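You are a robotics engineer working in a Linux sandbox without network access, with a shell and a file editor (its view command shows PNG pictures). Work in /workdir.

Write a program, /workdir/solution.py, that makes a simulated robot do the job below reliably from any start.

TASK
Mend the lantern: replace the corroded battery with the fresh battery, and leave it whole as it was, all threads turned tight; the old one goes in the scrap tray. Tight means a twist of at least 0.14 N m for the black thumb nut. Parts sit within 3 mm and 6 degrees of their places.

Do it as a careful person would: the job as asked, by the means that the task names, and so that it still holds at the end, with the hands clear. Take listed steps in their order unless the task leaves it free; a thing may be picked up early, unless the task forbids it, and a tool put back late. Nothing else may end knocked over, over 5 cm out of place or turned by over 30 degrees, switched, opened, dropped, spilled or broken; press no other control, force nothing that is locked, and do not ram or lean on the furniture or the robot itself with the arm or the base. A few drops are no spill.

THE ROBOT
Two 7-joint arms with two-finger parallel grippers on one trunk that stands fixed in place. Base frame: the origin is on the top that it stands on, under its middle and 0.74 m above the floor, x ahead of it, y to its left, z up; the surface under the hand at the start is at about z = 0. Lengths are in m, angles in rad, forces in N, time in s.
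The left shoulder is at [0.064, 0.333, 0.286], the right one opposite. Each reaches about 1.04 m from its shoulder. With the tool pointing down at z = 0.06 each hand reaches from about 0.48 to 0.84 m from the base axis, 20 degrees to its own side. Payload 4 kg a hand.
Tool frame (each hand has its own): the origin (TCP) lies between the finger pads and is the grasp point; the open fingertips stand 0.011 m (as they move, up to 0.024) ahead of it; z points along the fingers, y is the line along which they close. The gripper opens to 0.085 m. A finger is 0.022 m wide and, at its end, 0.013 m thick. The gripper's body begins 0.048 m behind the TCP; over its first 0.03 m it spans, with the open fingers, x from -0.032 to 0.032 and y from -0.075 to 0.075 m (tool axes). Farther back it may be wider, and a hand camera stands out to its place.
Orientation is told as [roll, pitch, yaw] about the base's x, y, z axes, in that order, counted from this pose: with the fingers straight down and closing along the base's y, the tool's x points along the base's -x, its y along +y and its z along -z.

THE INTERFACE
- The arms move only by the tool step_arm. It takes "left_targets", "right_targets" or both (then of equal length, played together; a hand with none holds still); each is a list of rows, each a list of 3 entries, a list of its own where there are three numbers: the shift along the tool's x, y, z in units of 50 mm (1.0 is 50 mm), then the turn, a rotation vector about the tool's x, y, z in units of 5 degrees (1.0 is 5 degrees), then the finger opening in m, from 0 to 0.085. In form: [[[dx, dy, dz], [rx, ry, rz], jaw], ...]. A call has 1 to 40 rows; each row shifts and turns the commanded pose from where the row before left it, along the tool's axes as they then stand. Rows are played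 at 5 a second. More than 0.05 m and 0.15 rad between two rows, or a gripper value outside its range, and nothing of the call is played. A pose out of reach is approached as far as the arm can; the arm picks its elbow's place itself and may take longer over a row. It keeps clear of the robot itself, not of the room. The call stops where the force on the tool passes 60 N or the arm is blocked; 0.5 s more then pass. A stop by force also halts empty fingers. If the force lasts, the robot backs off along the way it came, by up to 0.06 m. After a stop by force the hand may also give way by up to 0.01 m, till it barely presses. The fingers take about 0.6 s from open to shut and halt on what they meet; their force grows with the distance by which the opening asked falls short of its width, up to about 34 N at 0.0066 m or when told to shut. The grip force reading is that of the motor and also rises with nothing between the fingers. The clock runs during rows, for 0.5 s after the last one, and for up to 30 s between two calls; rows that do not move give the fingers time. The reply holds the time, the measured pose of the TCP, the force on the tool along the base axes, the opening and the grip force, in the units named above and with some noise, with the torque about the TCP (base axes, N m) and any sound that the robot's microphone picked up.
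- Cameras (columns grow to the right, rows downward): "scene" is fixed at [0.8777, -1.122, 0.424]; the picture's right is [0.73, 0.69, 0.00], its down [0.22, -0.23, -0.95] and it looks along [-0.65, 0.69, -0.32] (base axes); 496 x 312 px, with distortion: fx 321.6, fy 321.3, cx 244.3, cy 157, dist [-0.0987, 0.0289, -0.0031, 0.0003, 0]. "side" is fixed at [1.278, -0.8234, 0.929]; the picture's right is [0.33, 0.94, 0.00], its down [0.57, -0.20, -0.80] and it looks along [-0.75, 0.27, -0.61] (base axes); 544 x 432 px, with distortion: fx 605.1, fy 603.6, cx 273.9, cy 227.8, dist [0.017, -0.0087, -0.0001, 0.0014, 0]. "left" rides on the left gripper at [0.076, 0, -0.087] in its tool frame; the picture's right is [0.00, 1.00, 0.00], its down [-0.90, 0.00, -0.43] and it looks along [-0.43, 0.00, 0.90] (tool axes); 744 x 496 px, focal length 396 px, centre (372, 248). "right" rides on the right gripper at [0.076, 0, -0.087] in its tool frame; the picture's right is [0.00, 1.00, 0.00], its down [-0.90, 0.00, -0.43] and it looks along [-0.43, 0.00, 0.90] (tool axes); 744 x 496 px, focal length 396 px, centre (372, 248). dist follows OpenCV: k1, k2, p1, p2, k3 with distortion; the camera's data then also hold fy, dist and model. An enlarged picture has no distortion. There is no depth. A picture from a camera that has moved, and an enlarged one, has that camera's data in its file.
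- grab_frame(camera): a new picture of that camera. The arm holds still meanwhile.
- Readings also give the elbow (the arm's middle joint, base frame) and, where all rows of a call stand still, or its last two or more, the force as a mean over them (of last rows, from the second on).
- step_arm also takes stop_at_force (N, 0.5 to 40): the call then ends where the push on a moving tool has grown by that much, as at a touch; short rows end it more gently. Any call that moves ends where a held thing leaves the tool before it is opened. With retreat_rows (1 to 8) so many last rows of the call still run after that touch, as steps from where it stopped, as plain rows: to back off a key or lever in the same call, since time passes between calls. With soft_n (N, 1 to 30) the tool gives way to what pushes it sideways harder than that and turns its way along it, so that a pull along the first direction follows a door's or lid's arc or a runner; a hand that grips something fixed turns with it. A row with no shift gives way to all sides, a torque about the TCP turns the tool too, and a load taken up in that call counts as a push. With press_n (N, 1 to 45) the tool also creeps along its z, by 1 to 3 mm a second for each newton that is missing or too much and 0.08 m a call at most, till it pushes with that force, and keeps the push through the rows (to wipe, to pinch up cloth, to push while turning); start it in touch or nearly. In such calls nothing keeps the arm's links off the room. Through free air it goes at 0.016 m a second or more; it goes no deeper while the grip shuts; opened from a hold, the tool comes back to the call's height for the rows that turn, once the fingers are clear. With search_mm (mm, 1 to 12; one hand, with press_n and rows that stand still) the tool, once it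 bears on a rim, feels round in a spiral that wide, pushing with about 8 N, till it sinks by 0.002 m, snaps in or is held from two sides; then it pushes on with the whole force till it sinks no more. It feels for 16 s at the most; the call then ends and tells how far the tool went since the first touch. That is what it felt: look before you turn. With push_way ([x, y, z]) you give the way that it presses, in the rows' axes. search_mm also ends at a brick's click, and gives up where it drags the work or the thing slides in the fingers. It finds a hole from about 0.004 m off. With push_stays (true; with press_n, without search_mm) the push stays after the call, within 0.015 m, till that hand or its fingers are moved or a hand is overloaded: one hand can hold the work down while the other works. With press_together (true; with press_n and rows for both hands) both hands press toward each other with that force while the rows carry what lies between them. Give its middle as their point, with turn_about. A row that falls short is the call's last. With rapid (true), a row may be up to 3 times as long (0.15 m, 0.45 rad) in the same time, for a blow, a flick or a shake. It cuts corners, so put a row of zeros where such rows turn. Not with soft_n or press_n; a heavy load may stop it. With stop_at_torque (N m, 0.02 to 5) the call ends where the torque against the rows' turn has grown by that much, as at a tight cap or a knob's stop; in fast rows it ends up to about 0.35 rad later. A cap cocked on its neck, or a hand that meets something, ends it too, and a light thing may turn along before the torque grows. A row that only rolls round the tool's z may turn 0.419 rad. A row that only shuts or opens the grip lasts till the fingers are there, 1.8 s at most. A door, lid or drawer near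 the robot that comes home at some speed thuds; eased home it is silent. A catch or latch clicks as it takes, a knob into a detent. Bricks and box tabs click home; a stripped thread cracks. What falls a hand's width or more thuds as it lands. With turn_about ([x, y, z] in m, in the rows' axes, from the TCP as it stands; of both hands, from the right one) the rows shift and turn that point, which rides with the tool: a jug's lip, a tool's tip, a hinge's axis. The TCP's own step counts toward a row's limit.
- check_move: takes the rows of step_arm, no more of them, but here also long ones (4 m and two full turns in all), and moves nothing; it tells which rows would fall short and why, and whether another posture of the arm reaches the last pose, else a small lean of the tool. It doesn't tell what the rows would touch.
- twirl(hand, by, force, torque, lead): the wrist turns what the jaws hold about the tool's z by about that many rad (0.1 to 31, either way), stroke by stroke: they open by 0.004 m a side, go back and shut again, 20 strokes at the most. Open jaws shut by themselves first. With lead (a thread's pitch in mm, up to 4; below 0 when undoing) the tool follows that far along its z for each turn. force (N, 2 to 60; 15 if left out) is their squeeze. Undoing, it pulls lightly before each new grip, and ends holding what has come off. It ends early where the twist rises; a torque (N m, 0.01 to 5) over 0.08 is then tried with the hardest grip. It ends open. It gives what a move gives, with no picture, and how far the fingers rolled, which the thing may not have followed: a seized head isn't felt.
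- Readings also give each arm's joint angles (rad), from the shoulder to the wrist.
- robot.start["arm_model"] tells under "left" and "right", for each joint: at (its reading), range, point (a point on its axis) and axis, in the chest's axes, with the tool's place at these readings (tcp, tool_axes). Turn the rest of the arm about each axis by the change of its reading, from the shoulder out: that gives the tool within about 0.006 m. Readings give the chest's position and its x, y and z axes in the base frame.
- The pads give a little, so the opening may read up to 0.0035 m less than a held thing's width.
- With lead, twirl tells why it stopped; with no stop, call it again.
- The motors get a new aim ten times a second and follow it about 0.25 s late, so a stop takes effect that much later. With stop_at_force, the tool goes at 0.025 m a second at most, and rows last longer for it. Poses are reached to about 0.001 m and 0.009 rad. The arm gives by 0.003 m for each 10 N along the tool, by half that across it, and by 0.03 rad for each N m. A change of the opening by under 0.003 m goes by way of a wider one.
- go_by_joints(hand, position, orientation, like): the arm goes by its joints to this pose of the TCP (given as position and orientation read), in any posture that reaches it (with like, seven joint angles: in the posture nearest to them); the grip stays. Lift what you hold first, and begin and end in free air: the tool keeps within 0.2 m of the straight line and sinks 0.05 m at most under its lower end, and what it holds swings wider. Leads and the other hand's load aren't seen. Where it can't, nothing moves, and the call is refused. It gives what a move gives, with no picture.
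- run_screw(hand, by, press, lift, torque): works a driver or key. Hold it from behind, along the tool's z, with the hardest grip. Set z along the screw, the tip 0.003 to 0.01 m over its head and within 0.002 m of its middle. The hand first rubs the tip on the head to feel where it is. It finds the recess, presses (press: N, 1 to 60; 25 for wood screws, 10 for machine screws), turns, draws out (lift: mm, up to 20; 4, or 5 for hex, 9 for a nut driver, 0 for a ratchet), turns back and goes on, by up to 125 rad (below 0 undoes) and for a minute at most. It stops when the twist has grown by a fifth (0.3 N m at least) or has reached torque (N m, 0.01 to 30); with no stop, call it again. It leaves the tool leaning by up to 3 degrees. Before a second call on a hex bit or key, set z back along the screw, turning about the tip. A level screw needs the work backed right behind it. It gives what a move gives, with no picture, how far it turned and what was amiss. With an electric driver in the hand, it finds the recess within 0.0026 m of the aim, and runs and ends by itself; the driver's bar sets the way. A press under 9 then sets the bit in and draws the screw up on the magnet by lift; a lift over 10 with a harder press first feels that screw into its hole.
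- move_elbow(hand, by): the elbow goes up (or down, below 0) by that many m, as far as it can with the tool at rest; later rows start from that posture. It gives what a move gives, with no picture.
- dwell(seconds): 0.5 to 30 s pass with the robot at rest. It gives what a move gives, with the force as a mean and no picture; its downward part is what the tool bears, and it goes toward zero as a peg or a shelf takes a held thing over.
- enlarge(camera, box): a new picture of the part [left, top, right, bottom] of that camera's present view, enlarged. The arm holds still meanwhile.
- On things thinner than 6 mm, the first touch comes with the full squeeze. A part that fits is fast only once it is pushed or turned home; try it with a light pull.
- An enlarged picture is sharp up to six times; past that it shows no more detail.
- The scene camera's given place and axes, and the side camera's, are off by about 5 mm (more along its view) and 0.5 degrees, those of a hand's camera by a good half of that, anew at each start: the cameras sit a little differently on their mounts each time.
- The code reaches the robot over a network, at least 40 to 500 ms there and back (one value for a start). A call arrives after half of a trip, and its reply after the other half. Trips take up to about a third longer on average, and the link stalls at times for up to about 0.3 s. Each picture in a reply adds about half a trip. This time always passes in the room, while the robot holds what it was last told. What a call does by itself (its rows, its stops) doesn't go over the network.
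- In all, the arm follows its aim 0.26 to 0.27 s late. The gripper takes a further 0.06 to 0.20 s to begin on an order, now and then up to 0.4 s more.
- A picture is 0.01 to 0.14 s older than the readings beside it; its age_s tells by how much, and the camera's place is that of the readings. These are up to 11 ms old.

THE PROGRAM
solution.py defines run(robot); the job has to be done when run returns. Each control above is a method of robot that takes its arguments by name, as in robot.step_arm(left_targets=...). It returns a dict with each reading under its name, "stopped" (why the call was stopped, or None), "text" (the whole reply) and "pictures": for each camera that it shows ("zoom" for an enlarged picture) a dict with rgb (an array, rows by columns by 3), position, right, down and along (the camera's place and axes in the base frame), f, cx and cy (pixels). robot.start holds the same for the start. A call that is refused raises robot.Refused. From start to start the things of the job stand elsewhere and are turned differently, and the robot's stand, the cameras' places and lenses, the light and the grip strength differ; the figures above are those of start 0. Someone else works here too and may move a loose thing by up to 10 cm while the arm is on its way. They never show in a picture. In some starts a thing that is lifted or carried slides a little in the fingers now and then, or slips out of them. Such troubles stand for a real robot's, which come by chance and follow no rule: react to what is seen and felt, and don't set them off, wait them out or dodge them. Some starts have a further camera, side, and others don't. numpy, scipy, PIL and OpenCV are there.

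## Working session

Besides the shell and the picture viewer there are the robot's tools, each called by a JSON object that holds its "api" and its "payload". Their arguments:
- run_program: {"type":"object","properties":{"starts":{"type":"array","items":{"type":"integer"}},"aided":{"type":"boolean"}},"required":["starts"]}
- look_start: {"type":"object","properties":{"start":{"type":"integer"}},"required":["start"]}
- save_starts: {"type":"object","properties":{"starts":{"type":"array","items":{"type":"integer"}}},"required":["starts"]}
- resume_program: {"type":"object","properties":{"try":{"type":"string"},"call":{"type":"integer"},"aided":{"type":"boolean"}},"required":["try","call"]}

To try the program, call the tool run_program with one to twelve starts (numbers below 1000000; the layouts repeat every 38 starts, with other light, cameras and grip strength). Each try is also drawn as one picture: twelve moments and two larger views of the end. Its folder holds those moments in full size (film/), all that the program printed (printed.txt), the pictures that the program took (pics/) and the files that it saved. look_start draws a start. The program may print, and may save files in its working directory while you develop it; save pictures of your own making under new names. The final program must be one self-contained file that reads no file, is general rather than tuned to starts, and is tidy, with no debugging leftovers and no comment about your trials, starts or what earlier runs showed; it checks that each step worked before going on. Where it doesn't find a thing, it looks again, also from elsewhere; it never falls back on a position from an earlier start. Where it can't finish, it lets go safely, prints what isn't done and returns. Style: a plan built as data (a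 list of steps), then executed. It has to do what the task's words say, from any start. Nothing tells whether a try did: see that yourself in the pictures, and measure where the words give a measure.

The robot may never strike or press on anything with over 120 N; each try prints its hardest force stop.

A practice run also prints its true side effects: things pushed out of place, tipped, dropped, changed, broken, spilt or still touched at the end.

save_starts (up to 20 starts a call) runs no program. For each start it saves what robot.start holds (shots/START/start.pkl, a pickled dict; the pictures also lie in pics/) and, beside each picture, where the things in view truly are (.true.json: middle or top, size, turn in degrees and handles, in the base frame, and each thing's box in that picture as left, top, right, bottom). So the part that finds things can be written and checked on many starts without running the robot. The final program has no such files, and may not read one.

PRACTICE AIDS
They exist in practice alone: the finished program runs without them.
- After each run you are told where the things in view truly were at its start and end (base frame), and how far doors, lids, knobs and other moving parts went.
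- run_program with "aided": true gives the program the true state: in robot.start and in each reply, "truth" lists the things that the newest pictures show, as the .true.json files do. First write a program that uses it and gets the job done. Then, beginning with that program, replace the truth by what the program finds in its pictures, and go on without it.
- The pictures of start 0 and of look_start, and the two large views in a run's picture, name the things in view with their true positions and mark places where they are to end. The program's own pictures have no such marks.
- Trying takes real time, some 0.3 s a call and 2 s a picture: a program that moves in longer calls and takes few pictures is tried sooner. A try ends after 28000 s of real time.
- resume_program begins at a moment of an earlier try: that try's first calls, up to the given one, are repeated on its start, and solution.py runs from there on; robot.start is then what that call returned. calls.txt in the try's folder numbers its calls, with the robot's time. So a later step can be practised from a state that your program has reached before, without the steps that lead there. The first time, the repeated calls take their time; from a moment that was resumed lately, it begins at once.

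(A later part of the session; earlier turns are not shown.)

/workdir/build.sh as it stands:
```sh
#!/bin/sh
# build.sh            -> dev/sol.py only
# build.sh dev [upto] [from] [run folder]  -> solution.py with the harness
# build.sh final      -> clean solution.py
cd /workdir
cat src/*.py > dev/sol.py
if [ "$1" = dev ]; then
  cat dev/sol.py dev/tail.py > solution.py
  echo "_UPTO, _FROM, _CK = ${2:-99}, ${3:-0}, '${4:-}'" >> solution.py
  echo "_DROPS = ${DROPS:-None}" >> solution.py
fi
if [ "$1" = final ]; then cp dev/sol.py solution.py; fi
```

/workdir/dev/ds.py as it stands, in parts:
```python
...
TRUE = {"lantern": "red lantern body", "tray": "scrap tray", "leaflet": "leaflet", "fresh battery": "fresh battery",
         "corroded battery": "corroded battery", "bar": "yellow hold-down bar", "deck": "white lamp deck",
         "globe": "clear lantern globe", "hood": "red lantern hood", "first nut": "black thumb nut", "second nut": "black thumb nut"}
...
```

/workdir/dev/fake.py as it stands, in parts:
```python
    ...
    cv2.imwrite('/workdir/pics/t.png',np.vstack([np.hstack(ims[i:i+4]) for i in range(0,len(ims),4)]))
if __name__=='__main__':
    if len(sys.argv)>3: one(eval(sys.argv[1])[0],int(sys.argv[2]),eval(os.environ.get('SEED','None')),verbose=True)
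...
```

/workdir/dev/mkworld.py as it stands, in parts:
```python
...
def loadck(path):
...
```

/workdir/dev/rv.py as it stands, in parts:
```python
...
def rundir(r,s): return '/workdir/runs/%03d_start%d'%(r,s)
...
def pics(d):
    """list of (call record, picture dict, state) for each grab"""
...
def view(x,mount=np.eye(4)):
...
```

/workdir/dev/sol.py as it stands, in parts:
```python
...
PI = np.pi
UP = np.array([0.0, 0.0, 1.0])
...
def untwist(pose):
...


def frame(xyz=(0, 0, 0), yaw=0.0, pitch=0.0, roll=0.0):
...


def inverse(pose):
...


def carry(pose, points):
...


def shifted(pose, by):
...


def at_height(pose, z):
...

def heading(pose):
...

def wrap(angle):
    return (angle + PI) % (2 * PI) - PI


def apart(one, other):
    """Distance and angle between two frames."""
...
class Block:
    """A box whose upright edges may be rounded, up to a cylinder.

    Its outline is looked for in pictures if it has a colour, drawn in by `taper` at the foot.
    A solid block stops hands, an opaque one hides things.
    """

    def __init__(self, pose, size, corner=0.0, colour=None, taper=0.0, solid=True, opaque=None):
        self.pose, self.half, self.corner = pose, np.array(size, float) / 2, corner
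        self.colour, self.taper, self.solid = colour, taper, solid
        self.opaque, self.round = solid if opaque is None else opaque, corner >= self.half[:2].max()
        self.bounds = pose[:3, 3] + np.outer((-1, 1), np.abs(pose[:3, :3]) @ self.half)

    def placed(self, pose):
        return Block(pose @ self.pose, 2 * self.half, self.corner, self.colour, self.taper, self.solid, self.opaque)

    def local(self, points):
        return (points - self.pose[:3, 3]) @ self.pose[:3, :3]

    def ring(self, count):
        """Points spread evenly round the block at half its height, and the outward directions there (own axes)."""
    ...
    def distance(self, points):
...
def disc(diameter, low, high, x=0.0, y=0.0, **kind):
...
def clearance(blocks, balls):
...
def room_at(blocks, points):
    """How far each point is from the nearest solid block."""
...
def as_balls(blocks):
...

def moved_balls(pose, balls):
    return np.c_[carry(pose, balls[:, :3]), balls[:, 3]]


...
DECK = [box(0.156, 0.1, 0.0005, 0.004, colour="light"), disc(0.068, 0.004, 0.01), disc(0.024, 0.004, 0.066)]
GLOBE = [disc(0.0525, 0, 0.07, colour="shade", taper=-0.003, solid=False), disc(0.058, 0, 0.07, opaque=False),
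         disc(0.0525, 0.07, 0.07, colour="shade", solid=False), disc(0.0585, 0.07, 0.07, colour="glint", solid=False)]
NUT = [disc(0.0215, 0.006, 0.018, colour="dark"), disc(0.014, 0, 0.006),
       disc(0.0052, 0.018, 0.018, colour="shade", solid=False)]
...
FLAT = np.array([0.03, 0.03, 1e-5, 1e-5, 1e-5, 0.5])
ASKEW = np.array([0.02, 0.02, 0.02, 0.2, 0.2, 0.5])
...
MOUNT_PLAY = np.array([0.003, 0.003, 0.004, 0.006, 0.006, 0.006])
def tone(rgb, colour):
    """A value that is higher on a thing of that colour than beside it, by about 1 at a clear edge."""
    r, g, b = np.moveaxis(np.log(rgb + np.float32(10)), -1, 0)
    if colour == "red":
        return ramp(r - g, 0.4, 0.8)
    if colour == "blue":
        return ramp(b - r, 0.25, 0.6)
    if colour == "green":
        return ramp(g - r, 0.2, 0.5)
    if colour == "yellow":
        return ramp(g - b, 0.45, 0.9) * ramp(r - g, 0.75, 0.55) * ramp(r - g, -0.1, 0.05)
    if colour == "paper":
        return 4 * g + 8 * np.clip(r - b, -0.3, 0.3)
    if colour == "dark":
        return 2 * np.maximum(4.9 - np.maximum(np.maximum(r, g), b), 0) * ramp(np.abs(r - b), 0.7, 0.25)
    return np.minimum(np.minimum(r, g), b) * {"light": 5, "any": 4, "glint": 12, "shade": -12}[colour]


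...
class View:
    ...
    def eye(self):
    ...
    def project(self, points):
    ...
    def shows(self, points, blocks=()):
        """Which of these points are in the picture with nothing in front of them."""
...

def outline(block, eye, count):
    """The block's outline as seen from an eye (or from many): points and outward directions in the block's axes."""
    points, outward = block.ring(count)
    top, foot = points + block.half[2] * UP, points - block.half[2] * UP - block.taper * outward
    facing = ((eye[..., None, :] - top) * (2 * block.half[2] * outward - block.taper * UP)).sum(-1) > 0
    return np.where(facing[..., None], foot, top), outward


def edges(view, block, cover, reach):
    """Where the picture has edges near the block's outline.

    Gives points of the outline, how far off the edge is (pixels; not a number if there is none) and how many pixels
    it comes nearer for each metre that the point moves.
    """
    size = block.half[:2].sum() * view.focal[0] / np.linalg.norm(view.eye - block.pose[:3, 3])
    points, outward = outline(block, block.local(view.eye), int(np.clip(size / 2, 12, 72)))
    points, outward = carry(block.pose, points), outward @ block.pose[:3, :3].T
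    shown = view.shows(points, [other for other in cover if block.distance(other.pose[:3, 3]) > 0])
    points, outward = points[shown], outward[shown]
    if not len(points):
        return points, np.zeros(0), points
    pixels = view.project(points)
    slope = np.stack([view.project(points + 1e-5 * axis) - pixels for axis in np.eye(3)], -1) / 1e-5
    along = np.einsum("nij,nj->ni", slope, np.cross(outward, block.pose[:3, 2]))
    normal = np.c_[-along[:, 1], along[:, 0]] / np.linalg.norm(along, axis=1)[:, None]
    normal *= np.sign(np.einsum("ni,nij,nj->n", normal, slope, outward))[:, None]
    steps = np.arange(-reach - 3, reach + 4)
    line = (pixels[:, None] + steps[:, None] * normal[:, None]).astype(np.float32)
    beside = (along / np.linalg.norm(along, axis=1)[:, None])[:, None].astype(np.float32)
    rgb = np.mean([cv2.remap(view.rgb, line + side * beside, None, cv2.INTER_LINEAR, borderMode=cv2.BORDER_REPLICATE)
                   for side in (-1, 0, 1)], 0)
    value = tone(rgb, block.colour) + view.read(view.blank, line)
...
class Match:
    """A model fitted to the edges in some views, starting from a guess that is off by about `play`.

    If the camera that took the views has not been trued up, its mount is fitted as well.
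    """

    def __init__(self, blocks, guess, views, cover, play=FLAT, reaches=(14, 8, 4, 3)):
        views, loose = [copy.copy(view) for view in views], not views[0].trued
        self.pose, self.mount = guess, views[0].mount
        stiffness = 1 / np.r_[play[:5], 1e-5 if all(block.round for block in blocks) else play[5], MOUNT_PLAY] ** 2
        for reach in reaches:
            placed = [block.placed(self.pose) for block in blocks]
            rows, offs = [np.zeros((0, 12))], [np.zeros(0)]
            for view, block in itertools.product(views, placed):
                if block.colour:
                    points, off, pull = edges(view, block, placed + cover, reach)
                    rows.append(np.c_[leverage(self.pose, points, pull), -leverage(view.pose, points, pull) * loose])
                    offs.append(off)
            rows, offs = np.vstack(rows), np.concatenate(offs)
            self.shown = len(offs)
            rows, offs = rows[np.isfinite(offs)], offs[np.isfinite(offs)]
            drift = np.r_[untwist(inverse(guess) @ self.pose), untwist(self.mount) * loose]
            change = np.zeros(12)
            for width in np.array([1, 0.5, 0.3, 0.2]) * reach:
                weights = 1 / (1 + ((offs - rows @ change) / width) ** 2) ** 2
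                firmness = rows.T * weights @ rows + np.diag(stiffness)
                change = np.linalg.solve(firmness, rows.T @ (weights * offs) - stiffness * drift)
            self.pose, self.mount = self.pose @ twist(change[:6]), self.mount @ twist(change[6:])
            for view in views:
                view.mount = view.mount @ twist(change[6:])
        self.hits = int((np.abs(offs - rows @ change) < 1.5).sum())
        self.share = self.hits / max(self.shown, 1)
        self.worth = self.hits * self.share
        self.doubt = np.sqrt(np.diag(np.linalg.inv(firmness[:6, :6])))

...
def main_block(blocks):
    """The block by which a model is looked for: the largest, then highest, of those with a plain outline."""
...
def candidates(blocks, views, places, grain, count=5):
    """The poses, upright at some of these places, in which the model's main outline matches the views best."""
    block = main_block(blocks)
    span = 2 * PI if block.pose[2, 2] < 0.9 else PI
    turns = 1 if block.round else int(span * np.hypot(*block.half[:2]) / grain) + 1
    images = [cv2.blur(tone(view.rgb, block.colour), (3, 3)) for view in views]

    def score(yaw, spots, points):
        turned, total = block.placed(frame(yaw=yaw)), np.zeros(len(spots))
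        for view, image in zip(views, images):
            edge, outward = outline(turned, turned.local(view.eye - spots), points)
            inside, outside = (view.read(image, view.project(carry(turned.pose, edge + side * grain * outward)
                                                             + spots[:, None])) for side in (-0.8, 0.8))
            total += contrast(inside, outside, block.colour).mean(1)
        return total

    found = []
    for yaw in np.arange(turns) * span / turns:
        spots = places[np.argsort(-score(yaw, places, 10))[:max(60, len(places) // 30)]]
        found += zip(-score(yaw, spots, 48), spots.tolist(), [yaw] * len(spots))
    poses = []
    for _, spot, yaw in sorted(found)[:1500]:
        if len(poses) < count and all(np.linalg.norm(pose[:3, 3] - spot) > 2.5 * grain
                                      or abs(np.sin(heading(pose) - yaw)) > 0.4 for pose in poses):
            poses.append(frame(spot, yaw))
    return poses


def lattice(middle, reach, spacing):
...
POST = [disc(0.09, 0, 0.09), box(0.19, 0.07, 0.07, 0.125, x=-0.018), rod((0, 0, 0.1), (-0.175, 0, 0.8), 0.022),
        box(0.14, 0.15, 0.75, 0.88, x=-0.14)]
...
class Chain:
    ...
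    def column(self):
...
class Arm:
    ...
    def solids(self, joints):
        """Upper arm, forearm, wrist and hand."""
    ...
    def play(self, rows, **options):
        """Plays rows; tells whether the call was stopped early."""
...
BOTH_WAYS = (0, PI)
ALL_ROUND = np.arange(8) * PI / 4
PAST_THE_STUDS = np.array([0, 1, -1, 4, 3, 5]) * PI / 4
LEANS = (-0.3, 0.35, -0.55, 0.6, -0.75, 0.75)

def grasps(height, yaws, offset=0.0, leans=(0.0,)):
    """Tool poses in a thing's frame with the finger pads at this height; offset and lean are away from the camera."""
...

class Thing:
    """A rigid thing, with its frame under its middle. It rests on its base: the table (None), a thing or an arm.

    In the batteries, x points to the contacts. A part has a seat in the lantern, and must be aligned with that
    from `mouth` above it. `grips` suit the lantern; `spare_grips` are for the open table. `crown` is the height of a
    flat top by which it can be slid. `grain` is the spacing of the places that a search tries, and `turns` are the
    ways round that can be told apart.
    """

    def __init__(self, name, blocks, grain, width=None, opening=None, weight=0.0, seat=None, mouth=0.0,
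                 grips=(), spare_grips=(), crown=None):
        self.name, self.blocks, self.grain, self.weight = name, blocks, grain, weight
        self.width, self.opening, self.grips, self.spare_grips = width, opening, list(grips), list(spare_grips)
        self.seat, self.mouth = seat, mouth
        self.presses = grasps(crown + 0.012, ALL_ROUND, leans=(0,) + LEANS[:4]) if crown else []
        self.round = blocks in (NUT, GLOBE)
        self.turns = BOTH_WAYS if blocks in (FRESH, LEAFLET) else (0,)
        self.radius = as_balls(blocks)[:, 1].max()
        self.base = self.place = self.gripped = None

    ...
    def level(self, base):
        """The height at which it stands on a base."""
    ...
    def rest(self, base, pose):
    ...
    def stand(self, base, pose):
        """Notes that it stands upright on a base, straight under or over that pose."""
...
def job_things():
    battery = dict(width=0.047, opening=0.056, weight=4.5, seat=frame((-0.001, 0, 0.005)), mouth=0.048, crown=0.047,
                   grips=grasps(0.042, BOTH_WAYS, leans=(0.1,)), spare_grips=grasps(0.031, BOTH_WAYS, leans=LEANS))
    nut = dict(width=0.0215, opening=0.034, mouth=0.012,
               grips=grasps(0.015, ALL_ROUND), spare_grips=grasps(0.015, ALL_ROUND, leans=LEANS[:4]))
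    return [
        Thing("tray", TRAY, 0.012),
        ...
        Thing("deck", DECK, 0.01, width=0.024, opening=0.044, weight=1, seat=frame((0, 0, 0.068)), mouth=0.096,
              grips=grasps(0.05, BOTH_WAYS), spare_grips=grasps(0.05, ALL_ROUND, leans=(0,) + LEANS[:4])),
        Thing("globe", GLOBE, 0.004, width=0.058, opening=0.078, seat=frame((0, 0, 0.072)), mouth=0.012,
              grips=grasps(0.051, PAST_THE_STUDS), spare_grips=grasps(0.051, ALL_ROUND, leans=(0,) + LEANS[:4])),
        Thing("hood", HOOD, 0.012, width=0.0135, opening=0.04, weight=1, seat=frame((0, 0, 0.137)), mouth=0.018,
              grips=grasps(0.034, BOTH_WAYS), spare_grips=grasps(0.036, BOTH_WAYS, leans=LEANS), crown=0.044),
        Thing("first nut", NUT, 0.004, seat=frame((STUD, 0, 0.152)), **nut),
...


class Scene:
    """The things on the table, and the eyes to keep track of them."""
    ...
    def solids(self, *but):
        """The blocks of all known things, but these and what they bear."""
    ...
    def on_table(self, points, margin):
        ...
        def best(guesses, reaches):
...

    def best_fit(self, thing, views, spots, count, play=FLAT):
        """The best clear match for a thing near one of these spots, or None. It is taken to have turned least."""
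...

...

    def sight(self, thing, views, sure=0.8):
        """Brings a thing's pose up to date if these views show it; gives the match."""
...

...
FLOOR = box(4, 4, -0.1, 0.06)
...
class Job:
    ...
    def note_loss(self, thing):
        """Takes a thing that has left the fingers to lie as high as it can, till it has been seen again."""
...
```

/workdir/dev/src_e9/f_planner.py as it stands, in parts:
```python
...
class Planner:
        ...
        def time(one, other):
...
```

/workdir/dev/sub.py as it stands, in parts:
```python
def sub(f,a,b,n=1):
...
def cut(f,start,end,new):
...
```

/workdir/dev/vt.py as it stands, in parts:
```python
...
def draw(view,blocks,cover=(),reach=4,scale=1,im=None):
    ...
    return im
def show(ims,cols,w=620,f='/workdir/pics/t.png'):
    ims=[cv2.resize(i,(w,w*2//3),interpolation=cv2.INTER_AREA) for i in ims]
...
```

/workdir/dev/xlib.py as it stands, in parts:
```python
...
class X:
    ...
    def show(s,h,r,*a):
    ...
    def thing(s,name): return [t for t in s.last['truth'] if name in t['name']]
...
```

```bash
cd /workdir/dev; cat vt.py | head -50; cat ds.py; cat sub.py; cat > f1.py <<'E'
from rv import *
import re
def tilted(d):
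    out=[]
    for x in pics(d):
        if x[0]['args']['camera'] not in('left','right'): continue
        for t in x[2].get('truth',[]):
            if t.get('tilt',0)>6 and t['name']!='leaflet': out.append((x,t))
    return out
if __name__=='__main__':
    ims=[]
    for s in (112,113,114,115,116,118,119,120,123):
        T=tilted(rundir(31,s)); seen={}
        for x,t in T:
            v=view(x); p=v.project(np.array([t['centre']]))[0]; d=np.linalg.norm(v.eye-t['centre'])
            if not(60<p[0]<690 and 50<p[1]<400): continue
            key=(t['name'],t['tilt'])
            if key not in seen or d<seen[key][0]: seen[key]=(d,x,t,p)
        for key,(d,x,t,p) in seen.items():
            size=max(t['size'])*396/d*0.9+10
            im=cv2.getRectSubPix(x[1]['rgb'],(int(2*size),int(2*size)),tuple(map(float,p))); im=cv2.resize(im,(300,300),interpolation=cv2.INTER_CUBIC)
            cv2.putText(im,'%d %s %d d%.2f'%(s,key[0][-5:],key[1],d),(3,15),0,0.5,(255,0,255),1); ims.append(im); print(s,x[0]['n'],{k:v for k,v in t.items()} if len(ims)<2 else key)
    while len(ims)%5: ims.append(ims[0]*0)
    Image.fromarray(np.vstack([np.hstack(ims[i:i+5]) for i in range(0,len(ims),5)])).save('/workdir/pics/t.png')
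E
python f1.py
```

```text
import sys; sys.path.insert(0,'/workdir/dev')
from sol import *
import pickle
def snap(run,tag):
    d=pickle.load(open(f'/workdir/runs/{run:03d}_start0/snap_{tag}.pkl','rb')); return d
def toolpose(st,h='right'):
    r,p,y=st[h+'_orientation']; return frame(st[h+'_position'],y,p,r)@DOWN
def mkview(d,mount=np.eye(4)):
    st=d['state']; T=toolpose(st,d['cam'])
    return View(d['pic'],mount,[b.placed(T) for b in fingers(st[d['cam']+'_grip_width'])])
def tp(d,name,k=0):
    t=[t for t in d['state']['truth'] if name in t['name']][k]
    return frame((*t['centre'][:2],t['foot_top_z'][0]),np.radians(t['yaw']))
def at(blocks,xyz): return [b.placed(frame(xyz)) for b in blocks]
def draw(view,blocks,cover=(),reach=4,scale=1,im=None):
    if im is None:
        im=view.rgb.copy(); im[view.blank]=im[view.blank]//2+np.array([0,40,60],np.uint8)
        im=cv2.resize(im,None,fx=scale,fy=scale,interpolation=cv2.INTER_CUBIC)
    for b in blocks:
        if not b.colour: continue
        p,off,pull=edges(view,b,list(blocks)+list(cover),reach)
        for u,o in zip(view.project(p),off):
            c=(255,0,255) if not np.isfinite(o) else (0,255,0) if abs(o)<1.5 else (255,255,0)
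            cv2.circle(im,tuple(np.rint((u+0.5)*scale-0.5).astype(int).tolist()),1 if scale==1 else 2,c,-1)
    return im
def show(ims,cols,w=620,f='/workdir/pics/t.png'):
    ims=[cv2.resize(i,(w,w*2//3),interpolation=cv2.INTER_AREA) for i in ims]
    while len(ims)%cols: ims.append(ims[0]*0)
    cv2.imwrite(f,np.vstack([np.hstack(ims[i:i+cols]) for i in range(0,len(ims),cols)])[...,::-1])
def fmt(P,ref=None):
    if ref is None: return '(%.4f %.4f %.4f) %.1f'%(*P[:3,3],np.degrees(heading(P)))
    e=untwist(inverse(ref)@P); return 'd(%.1f %.1f %.1f mm, %.1f %.1f %.1f deg)'%(*(e[:3]*1000),*np.degrees(e[3:]))
def sizes(view_list,blocks,cover=()):
    """mean outward offset (mm) per block and per side"""
    for i,b in enumerate(blocks):
        if not b.colour: continue
        R=[]
        for v in view_list:
            p,off,pull=edges(v,b,list(blocks)+list(cover),5)
            l=b.local(p); pl=pull@b.pose[:3,:3]
            for a,o,g in zip(l,off,pl):
                if np.isfinite(o): R.append((*a,o/np.linalg.norm(g[:2])*1000,*(g[:2]/np.linalg.norm(g[:2]))))
        R=np.array(R)
        if not len(R): continue
        out=[]
        for nm,sel in(('+x',R[:,4]>0.95),('-x',R[:,4]<-0.95),('+y',R[:,5]>0.95),('-y',R[:,5]<-0.95),('diag',np.abs(R[:,4:]).max(1)<0.9)):
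            for zz,s2 in(('T',R[:,2]>=0),('B',R[:,2]<0)):
                s=sel&s2
                if s.sum()>1: out.append('%s%s %.2f(%d)'%(nm,zz,np.median(R[s,3]),s.sum()))
        print('   block',i,b.colour,' '.join(out))
"""A set of views of one thing with its true pose, from the runs."""
from ck import *
import re
TRUE = {"lantern": "red lantern body", "tray": "scrap tray", "leaflet": "leaflet", "fresh battery": "fresh battery",
         "corroded battery": "corroded battery", "bar": "yellow hold-down bar", "deck": "white lamp deck",
         "globe": "clear lantern globe", "hood": "red lantern hood", "first nut": "black thumb nut", "second nut": "black thumb nut"}
def dataset(runs,name,steps,kinds=('sight','search')):
    for d in sorted(sum([glob.glob('/workdir/runs/%s_start*'%r) for r in runs],[])):
        P={x[0]['n']:x for x in pics(d)}; step=n=None; done=set(); J={}
        for l in open(d+'/log.txt'):
            m=re.match(r'==== (\d+)',l)
            if m: step=int(m.group(1))
            m=re.match(r'\s*(\d+) t\d+ grab_',l)
            if m: n=int(m.group(1))
            if step in steps and n not in done and any(l.strip().startswith(k+' '+name) for k in kinds):
                done.add(n); x=P[n]
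                k=max(step,2)
                if k not in J: J[k]=loadck(d+'/ck%02d.pkl'%k)
                j=J[k]; arm=j.scene.arms[x[0]['args']['camera']=='right']
                v=view(x,arm.mount if arm.mount is not None else np.eye(4)); v.trued=arm.mount is not None
                T=[t for t in x[2]['truth'] if t['name']==TRUE[name] and 'foot_top_z' in t]
                if not T: continue
                t=min(T,key=lambda t:np.linalg.norm(t['centre'][:2]-j.things[name].pose[:2,3]))
                yield dict(d=d,n=n,j=j,v=v,true=frame((*t['centre'][:2],t['foot_top_z'][0]),np.radians(t['yaw'])),line=l.strip(),where=x[0]['where'],tag='%s:%d'%(d.split('start')[1],n))
def sub(f,a,b,n=1):
    f='/workdir/'+f
    s=open(f).read(); assert s.count(a)==1 or (n==0 and s.count(a)),(f,s.count(a),a); open(f,'w').write(s.replace(a,b))
A,B,C,D,E,F,G=('src/'+n+'.py' for n in('a_geometry','b_things','c_vision','d_body','e_scene','f_planner','g_job'))
def cut(f,start,end,new):
    s=open('/workdir/'+f).read(); assert s.count(start)==1,(start,s.count(start)); a=s.index(start); b=s.index(end,a) if end else len(s)
    open('/workdir/'+f,'w').write(s[:a]+new+s[b:])
112 359 {'name': 'clear lantern globe', 'centre': [0.53, -0.374, 0.028], 'size': [0.058, 0.058, 0.07], 'yaw': 135.0, 'tilt': 90, 'foot_top_z': [-0.012, 0.069]}
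113 338 ('black thumb nut', 90)
113 484 ('black thumb nut', 46)
114 225 ('clear lantern globe', 90)
115 382 ('black thumb nut', 90)
115 299 ('corroded battery', 8)
115 584 ('clear lantern globe', 90)
116 306 ('black thumb nut', 90)
116 380 ('clear lantern globe', 90)
118 372 ('white lamp deck', 142)
119 459 ('white lamp deck', 142)
120 207 ('black thumb nut', 47)
120 210 ('red lantern hood', 12)
120 210 ('black thumb nut', 100)
120 223 ('black thumb nut', 90)
123 438 ('white lamp deck', 41)
```

View /workdir/pics/t.png

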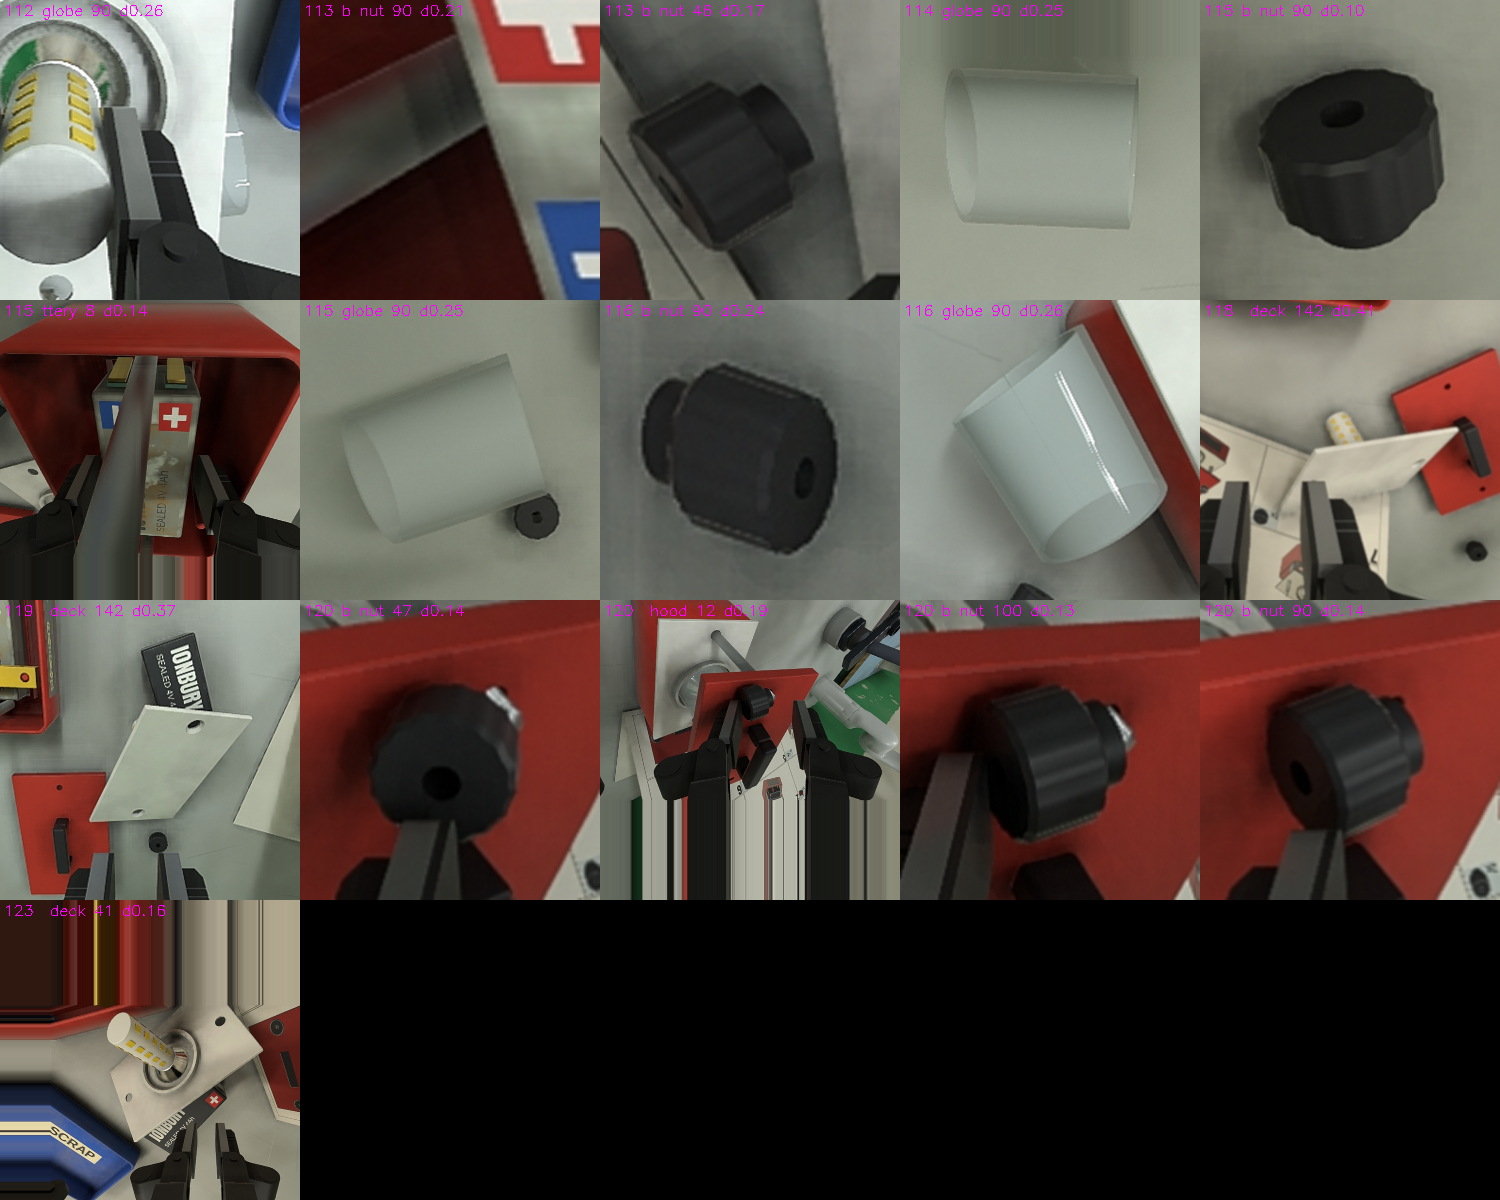

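```bash
cd /workdir; cp -r src dev/src_e11; cd dev; cat > e8.py <<'E'
from sub import *
# --- blocks that lie on their side
sub(A,'''    Its outline is looked for in pictures if it has a colour, drawn in by `taper` at the foot.
    A solid block stops hands, an opaque one hides things.
    """

    def __init__(self, pose, size, corner=0.0, colour=None, taper=0.0, solid=True, opaque=None):
        self.pose, self.half, self.corner = pose, np.array(size, float) / 2, corner
        self.colour, self.taper, self.solid = colour, taper, solid
        self.opaque, self.round = solid if opaque is None else opaque, corner >= self.half[:2].max()
''','''    Its outline is looked for in pictures if it has a colour, drawn in by `taper` at the foot; a cylinder that lies
    on its side has the colour `flank`. A solid block stops hands, an opaque one hides things.
    """

    def __init__(self, pose, size, corner=0.0, colour=None, flank=None, taper=0.0, solid=True, opaque=None):
        self.pose, self.half, self.corner = pose, np.array(size, float) / 2, corner
        self.colours, self.taper, self.solid = (colour, flank), taper, solid
        self.opaque, self.round = solid if opaque is None else opaque, corner >= self.half[:2].max()
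        self.lying = self.round and abs(pose[2, 2]) < 0.8
        self.colour = flank if self.lying else colour
''')
sub(A,'self.corner, self.colour, self.taper, self.solid, self.opaque)','self.corner, *self.colours, self.taper, self.solid, self.opaque)')
sub(A,'''def wrap(angle):''','''def tilt(pose):
    return np.arccos(np.clip(pose[2, 2], -1, 1))


def wrap(angle):''')
sub(A,'''def moved_balls(pose, balls):''','''def placed(blocks, pose):
    return [block.placed(pose) for block in blocks]


def moved_balls(pose, balls):''')
sub(B,'''GLOBE = [disc(0.0525, 0, 0.07, colour="shade", taper=-0.003, solid=False), disc(0.058, 0, 0.07, opaque=False),
''','''GLOBE = [disc(0.0525, 0, 0.07, colour="shade", taper=-0.003, solid=False),
         disc(0.058, 0, 0.07, flank="glass", opaque=False),
''')
sub(B,'NUT = [disc(0.0215, 0.006, 0.018, colour="dark"), disc(0.014, 0, 0.006),','NUT = [disc(0.0215, 0.006, 0.018, colour="dark", flank="dark"), disc(0.014, 0, 0.006, flank="dark"),')
sub(C,'''    if colour == "dark":
''','''    if colour == "glass":
        return 8 * b + 12 * np.clip(b - r, -0.2, 0.2)
    if colour == "dark":
''')
cut(C,'def outline(block, eye, count):','def edges(','''def outline(block, eye, count):
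    """The block's outline as seen from an eye (or from many), in the block's axes.

    Gives points, and the directions out of the outline and along it.
    """
    if block.lying:
        return flank_outline(block, eye, count)
    points, outward = block.ring(count)
    top, foot = points + block.half[2] * UP, points - block.half[2] * UP - block.taper * outward
    facing = ((eye[..., None, :] - top) * (2 * block.half[2] * outward - block.taper * UP)).sum(-1) > 0
    return np.where((facing == (eye[..., 2:] > 0))[..., None], foot, top), outward, np.cross(outward, UP)


def flank_outline(block, eye, count):
    """The outline of a cylinder seen from the side: two lines and two arcs."""
    x, y, z = np.split(eye, 3, -1)
    run, (radius, _, half) = np.linspace(-0.75, 0.75, count // 4), block.half
    toward, spread = np.arctan2(y, x), np.arccos(radius / np.maximum(np.hypot(x, y), radius))
    angles = np.concatenate([toward + side * spread + 0 * run for side in (-1, 1)]
                            + [toward + PI * (side * z > half) + run * spread for side in (-1, 1)], -1)
    radial = np.stack([np.cos(angles), np.sin(angles), 0 * angles], -1)
    ends = np.repeat([0, 0, -1, 1], len(run))[:, None]
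    heights = half * (ends + np.r_[run, run, 0 * run, 0 * run][:, None])
    return radius * radial + heights * UP, np.where(ends, ends * UP, radial), np.where(ends, np.cross(radial, UP), UP)


''')
sub(C,'''    size = block.half[:2].sum() * view.focal[0] / np.linalg.norm(view.eye - block.pose[:3, 3])
    points, outward = outline(block, block.local(view.eye), int(np.clip(size / 2, 12, 72)))
    points, outward = carry(block.pose, points), outward @ block.pose[:3, :3].T
''','''    size = block.half[:2].sum() * view.focal[0] / np.linalg.norm(view.eye - block.pose[:3, 3])
    points, *ways = outline(block, block.local(view.eye), int(np.clip(size / 2, 12, 72)))
    points = carry(block.pose, points)
''')
sub(C,'''    points, outward = points[shown], outward[shown]
''','''    points, (outward, along) = points[shown], (way[shown] @ block.pose[:3, :3].T for way in ways)
''')
sub(C,'slope, np.cross(outward, block.pose[:3, 2]))','slope, along)')
sub(C,'''is off by about `play`.

''','''is off by about `play` (level axes).

''')
sub(C,'''        self.pose, self.mount = guess, views[0].mount
        stiffness = 1 / np.r_[play[:5], 1e-5 if all(block.round for block in blocks) else play[5], MOUNT_PLAY] ** 2
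        for reach in reaches:
            placed = [block.placed(self.pose) for block in blocks]
''','''        level = frame(guess[:3, 3], heading(guess))
        self.pose, self.mount, lie = level, views[0].mount, inverse(level) @ guess
        spins = all(block.round and not block.lying for block in placed(blocks, lie))
        stiffness = 1 / np.r_[play[:5], 1e-5 if spins else play[5], MOUNT_PLAY] ** 2
        for reach in reaches:
            model = placed(blocks, self.pose @ lie)
''')
sub(C,'itertools.product(views, placed):','itertools.product(views, model):')
sub(C,'edges(view, block, placed + cover, reach)','edges(view, block, model + cover, reach)')
sub(C,'untwist(inverse(guess) @ self.pose)','untwist(inverse(level) @ self.pose)')
sub(C,'''        self.hits = int(''','''        self.pose = self.pose @ lie
        self.hits = int(''')
sub(C,'''    """The poses, upright at some of these places, in which the model's main outline matches the views best."""''','''    """The poses, level at some of these places, in which the model's main outline matches the views best."""''')
sub(C,'turns = 1 if block.round else int(','turns = 1 if block.round and not block.lying else int(')
sub(C,'edge, outward = outline(turned','edge, outward, _ = outline(turned')
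sub(C,'score(yaw, places, 10)','score(yaw, places, 12 if block.lying else 10)')

# --- ways to lie
sub(E,'''class Thing:''','''def lie(blocks, roll=0.0, pitch=0.0):
    """The pose in which a model that is tilted so touches the table, with its main block over the origin."""
    pose = frame(pitch=pitch, roll=roll)
    x, y, _ = (pose @ main_block(blocks).pose)[:3, 3]
    return shifted(pose, (-x, -y, -moved_balls(pose, as_balls(blocks))[:, 2].min()))


class Thing:''')
sub(E,'''    ways round that can be told apart.
''','''    ways round that can be told apart. `falls` are the rolls and pitches in which it may lie after a fall.
''')
sub(E,'''grips=(), spare_grips=(), crown=None):''','''grips=(), spare_grips=(), crown=None, falls=()):''')
sub(E,'''        self.round = blocks in (NUT, GLOBE)
''','''        self.round, self.lies = blocks in (NUT, GLOBE), [lie(blocks, *fall) for fall in falls]
''')
sub(E,'''    nut = dict(width=0.0215, opening=0.034, mouth=0.012,
''','''    nut = dict(width=0.0215, opening=0.034, mouth=0.012, falls=[(PI / 2, 0), (PI, 0)],
''')
sub(E,'''spare_grips=grasps(0.05, ALL_ROUND, leans=(0,) + LEANS[:4])),''','''spare_grips=grasps(0.05, ALL_ROUND, leans=(0,) + LEANS[:4]),
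              falls=PROPPED + [(2.22, 0), (0, 2.48)]),''')
sub(E,'''spare_grips=grasps(0.051, ALL_ROUND, leans=(0,) + LEANS[:4])),''','''spare_grips=grasps(0.051, ALL_ROUND, leans=(0,) + LEANS[:4]),
              falls=[(PI / 2, 0)]),''')
sub(E,'''spare_grips=grasps(0.036, BOTH_WAYS, leans=LEANS), crown=0.044),''','''spare_grips=grasps(0.036, BOTH_WAYS, leans=LEANS), crown=0.044,
              falls=PROPPED + [(2.55, 0), (PI, 0)]),''')
sub(E,'''LEANS = (''','''PROPPED = [(0.45, 0), (0.9, 0), (0, 0.4), (0, 0.8)]
LEANS = (''')
cut(E,'    def best_fit(','    def sight(self','''    def fits(self, thing, views, places, count, play=FLAT, lie=None):
        """The clear matches for a thing near these places, upright or in one of its lies."""
        model, cover = self.model(thing), self.solids(thing)
        former = heading(thing.pose) if thing.known else 0.0
        lie, turns = (np.eye(4), thing.turns) if lie is None else (lie, BOTH_WAYS)
        tilted, places, matches = placed(model, lie), places[self.on_table(places, -0.02)], []
        if len(places):
            shown = np.any([view.shows(places + main_block(tilted).bounds[1, 2] * UP, cover) for view in views], 0)
            places = places[shown & (room_at(cover + self.stand, places + 0.002 * UP) > -0.001)]
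        for guess in candidates(tilted, views, places, thing.grain, count) if len(places) else ():
            yaw = former + (0 if thing.round and not tilt(lie) else wrap(2 * (heading(guess) - former)) / 2)
            reach = np.clip(1.3 * thing.grain * views[0].focal[0] / apart(views[0].pose, guess)[0], 14, 40)
            reaches = np.geomspace(reach, 3, int(reach / 14) + 3).round().astype(int)
            matches += [Match(model, frame(guess[:3, 3], yaw + turn) @ lie, views, cover, play, reaches)
                        for turn in turns]
        twins = [each for each in self.things.values() if each.blocks is thing.blocks and each is not thing]
        return [match for match in matches if match.clear
                and all(apart(match.pose, twin.pose)[0] > 0.01 for twin in twins)
                and clearance(cover + self.stand, moved_balls(match.pose, as_balls(model))) > -0.006]

    def best_of(self, thing, matches):
        """The best of these matches, or None. The thing is taken to have turned least."""
        former = thing.pose if thing.known else np.eye(4)
        return max(matches, key=lambda match: match.worth + np.cos(apart(former, match.pose)[1]), default=None)

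    def search(self, thing, views, middle, reach, lies=()):
        """The best match for a thing on the table somewhere round that point, upright or in these lies; or None."""
        places = lattice(middle * (1, 1, 0), reach, thing.grain)
        return self.best_of(thing, [match for lie in (None, *lies)
                                    for match in self.fits(thing, views, places, 6, FLAT, lie)])

    def trace(self, thing, views):
        """Finds a thing that has fallen from where it is thought to be; it may lie askew, or on another thing."""
        x, y, z = thing.pose[:3, 3]
        floor, *shelves = (lattice((x, y, height), 0.04 if height else 0.2, thing.grain)
                           for height in np.arange(0, min(z and z + thing.mouth, 0.17) + 0.02, 0.012))
        trials = [(places, None) for places in (floor, *shelves)]
        trials += itertools.product((floor, np.vstack(shelves)), thing.lies)
        match = self.best_of(thing, [match for places, lie in trials
                                     for match in self.fits(thing, views, places, 3, ASKEW, lie)])
        if match is None:
            return False
        foot = at_height(match.pose, 0.01)[:3, 3]
        under = [base for base in (self.lantern, self.tray)
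                 if base is not thing and base.blocks[0].placed(base.pose).distance(foot) < 0]
        base = under[0] if under else None
        if abs(match.pose[2, 3] - thing.level(base)) < 0.0035 and tilt(match.pose) < 0.08:
            thing.stand(base, match.pose)
        else:
            thing.rest(base, match.pose)
        return True

''')
E
python e8.py; cd ..; ./build.sh; cat > dev/f2.py <<'E'
"""Replays the first traces after each drop."""
from ds import *
from multiprocessing import Pool
def upgrade(j):
    """old checkpoints: take the new models"""
    for new in job_things():
        t=j.things[new.name]
        for k,v in new.__dict__.items():
            if k not in('base','place','gripped','seat'): setattr(t,k,v)
    j.scene.stand=POST+[b for a in j.scene.arms for b in a.chain.column()]
    for a in j.scene.arms:
        if a.view is not None: a.view.arms=[]
    j.planner.ground=FLOOR
    return j
def cases(d):
    step=None; n=None; grabs=[]; out=[]; first=0; at=None
    for l in open(d+'/log.txt'):
        m=re.match(r'==== (\d+)',l)
        if m: step=int(m.group(1))
        m=re.match(r'\s*(\d+) t\d+ grab_',l)
        if m: grabs.append(int(m.group(1)))
        m=re.match(r'#### INJECT (.*) at \[(.*?)\]',l)
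        if m: first=0; at=np.array(m.group(2).split(),float)
        if 'left the tool' in l and 'TROUBLE' in l: first=0; at=None
        m=re.match(r'\s+trace (.*) (True|False)',l)
        if m:
            first+=1
            if first<=3: out.append((d,step,m.group(1),grabs[-2:],at,m.group(2)))
    return out
def setup(c):
    d,step,name,ns,at,old=c
    j=upgrade(loadck(d+'/ck%02d.pkl'%step)); P={x[0]['n']:x for x in pics(d)}; V=[]
    for n in ns:
        arm=j.scene.arms[P[n][0]['args']['camera']=='right']; v=view(P[n],arm.mount if arm.mount is not None else np.eye(4)); v.trued=arm.mount is not None; V.append(v)
    t=j.things[name]
    if at is None: at=np.array([0.308,-0.254,0.19])
    t.rest(None,frame(at,heading(t.pose))); j.note_loss(t)
    T=[q for n in sorted(P) if n>=ns[0]-6 for q in P[n][2]['truth'] if q['name']==TRUE[name] and n<=ns[1]+60 and n>=ns[0]]
    others=[o for o in j.things.values() if o is not t and o.blocks is t.blocks]
    T=[q for q in T if all(np.linalg.norm(o.pose[:2,3]-q['centre'][:2])>0.015 for o in others)]
    return j,t,V,T[0] if T else None
def err(t,pose,q):
    if q is None: return '?'
    c=carry(pose,[[0,0,q['size'][2]/2]])[0]
    return 'err %s tilt %.0f/%d'%(np.round((c-q['centre'])*1000,1),np.degrees(tilt(pose)),q['tilt'])
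def work(c):
    cv2.setNumThreads(1); j,t,V,q=setup(c); best=[]; old=Scene.best_of
    def bo(s,th,ms): best.extend(ms); return old(s,th,ms)
    Scene.best_of=bo; t0=time.time(); ok=j.scene.trace(t,V); Scene.best_of=old
    best.sort(key=lambda m:-m.worth); rival=next((m for m in best[1:] if np.arccos(np.clip(m.pose[:3,2]@best[0].pose[:3,2],-1,1))>0.4 or apart(m.pose,best[0].pose)[0]>0.02),None)
    print(c[0].split('start')[1],c[3],t.name,'old',c[5],'|',ok and err(t,t.pose,q),ok and '%d/%d'%(best[0].hits,best[0].shown),ok and t.base and t.base.name,'rival',rival and '%d/%d t%.0f'%(rival.hits,rival.shown,np.degrees(tilt(rival.pose))),'%.0fs'%(time.time()-t0),'' if ok else q and (q['centre'],q['tilt']),flush=True)
    return [draw(v,placed(t.blocks,t.pose),j.scene.solids(t)) for v in V] if ok else [v.rgb for v in V]
if __name__=='__main__':
    CS=[c for s in eval(sys.argv[1]) for c in cases(rundir(int(os.environ.get('RUN',31)),s)) if len(sys.argv)<3 or sys.argv[2] in c[2]]
    with Pool(2) as p: R=p.map(work,CS,1)
    show(sum(R,[])[:16],4,480)
E
cd dev; timeout 560 python f2.py "range(112,124)" globe
```

```text
112 [228, 230] globe old False | False False False rival None 16s ([0.533, -0.377, 0.029], 90)
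112 [230, 232] globe old False | False False False rival None 16s ([0.533, -0.377, 0.029], 90)
114 [202, 204] globe old False | False False False rival None 6s ([0.746, -0.416, 0.029], 90)
114 [204, 206] globe old False | False False False rival None 7s ([0.746, -0.416, 0.029], 90)
112 [232, 234] globe old False | err [-217.5  253.2   42.4] tilt 107/90 21/31 lantern rival None 15s 
114 [206, 208] globe old False | False False False rival None 6s ([0.746, -0.416, 0.029], 90)
115 [508, 510] globe old False | err [ 1.6 -3.8  8.8] tilt 85/90 29/41 None rival 28/41 t95 6s 
115 [510, 512] globe old False | False False False rival None 6s ([0.56, -0.426, 0.029], 90)
115 [512, 514] globe old False | False False False rival None 6s ([0.56, -0.426, 0.029], 90)
116 [321, 323] globe old False | err [-0.3 -0.4  0.2] tilt 89/90 66/80 None rival 64/80 t90 6s 
116 [323, 325] globe old False | err [-0.4  0.4  0.6] tilt 93/90 47/60 None rival 46/60 t87 7s 
116 [325, 327] globe old False | err [-0.4 -0.3  0.3] tilt 90/90 43/49 None rival 43/49 t90 7s 
117 [193, 195] globe old True | err [-0.   0.7  0. ] tilt 0/0 212/263 None rival None 6s 
```

```bash
cd /workdir/dev; cat > f3.py <<'E'
"""Colour profiles across the true outline of lying globes."""
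from f2 import *
def lying(s):
    out=[]
    for x in pics(rundir(31,s)):
        if x[0]['args']['camera'] not in('left','right'): continue
        for t in x[2].get('truth',[]):
            if 'globe' in t['name'] and t.get('tilt',0)>60: out.append((x,t))
    return out
ims=[]
for s in (112,114,115,116):
    L=lying(s); k=0; print(s,len(L),L[0][1],L[-1][1])
    j=loadck(rundir(31,s)+'/ck05.pkl'); seen=[]
    for x,t in L:
        v=view(x,j.scene.arms[x[0]['args']['camera']=='right'].mount if j.scene.arms[x[0]['args']['camera']=='right'].mount is not None else np.eye(4)); p=v.project(np.array([t['centre']]))[0]; d=np.linalg.norm(v.eye-t['centre'])
        if not(60<p[0]<690 and 40<p[1]<400) or any(np.linalg.norm(v.eye-e)<0.08 for e in seen) or k>=5: continue
        k+=1; seen.append(v.eye)
        size=0.07*396/d*0.9+10
        im=cv2.getRectSubPix(x[1]['rgb'],(int(2*size),int(2*size)),tuple(map(float,p))); im=cv2.resize(im,(280,280),interpolation=cv2.INTER_CUBIC)
        m=np.median(im.reshape(-1,3),0); im=np.clip(128+(im-m)*3.5,0,255).astype(np.uint8)
        cv2.putText(im,'%d:%d d%.2f'%(s,x[0]['n'],d),(3,15),0,0.5,(255,0,255),1); ims.append(im)
    while len(ims)%5: ims.append(ims[0]*0)
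Image.fromarray(np.vstack([np.hstack(ims[i:i+5]) for i in range(0,len(ims),5)])).save('/workdir/pics/t.png')
E
python f3.py
```

```text
112 48 {'name': 'clear lantern globe', 'centre': [0.533, -0.377, 0.029], 'size': [0.058, 0.058, 0.07], 'yaw': 135.0, 'tilt': 90, 'foot_top_z': [-0.012, 0.07]} {'name': 'clear lantern globe', 'centre': [0.53, -0.374, 0.028], 'size': [0.058, 0.058, 0.07], 'yaw': 135.0, 'tilt': 90, 'foot_top_z': [-0.012, 0.069]}
114 61 {'name': 'clear lantern globe', 'centre': [0.746, -0.416, 0.029], 'size': [0.058, 0.058, 0.07], 'yaw': 25.0, 'tilt': 90, 'foot_top_z': [-0.009, 0.067]} {'name': 'clear lantern globe', 'centre': [0.746, -0.416, 0.029], 'size': [0.058, 0.058, 0.07], 'yaw': 25.0, 'tilt': 90, 'foot_top_z': [-0.009, 0.067]}
115 61 {'name': 'clear lantern globe', 'centre': [0.56, -0.426, 0.029], 'size': [0.058, 0.058, 0.07], 'yaw': -31.0, 'tilt': 90, 'foot_top_z': [-0.007, 0.065]} {'name': 'clear lantern globe', 'centre': [0.56, -0.426, 0.029], 'size': [0.058, 0.058, 0.07], 'yaw': -31.0, 'tilt': 90, 'foot_top_z': [-0.007, 0.065]}
116 64 {'name': 'clear lantern globe', 'centre': [0.443, -0.32, 0.029], 'size': [0.058, 0.058, 0.07], 'yaw': -171.0, 'tilt': 90, 'foot_top_z': [-0.009, 0.067]} {'name': 'clear lantern globe', 'centre': [0.443, -0.32, 0.029], 'size': [0.058, 0.058, 0.07], 'yaw': -171.0, 'tilt': 90, 'foot_top_z': [-0.009, 0.067]}
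```

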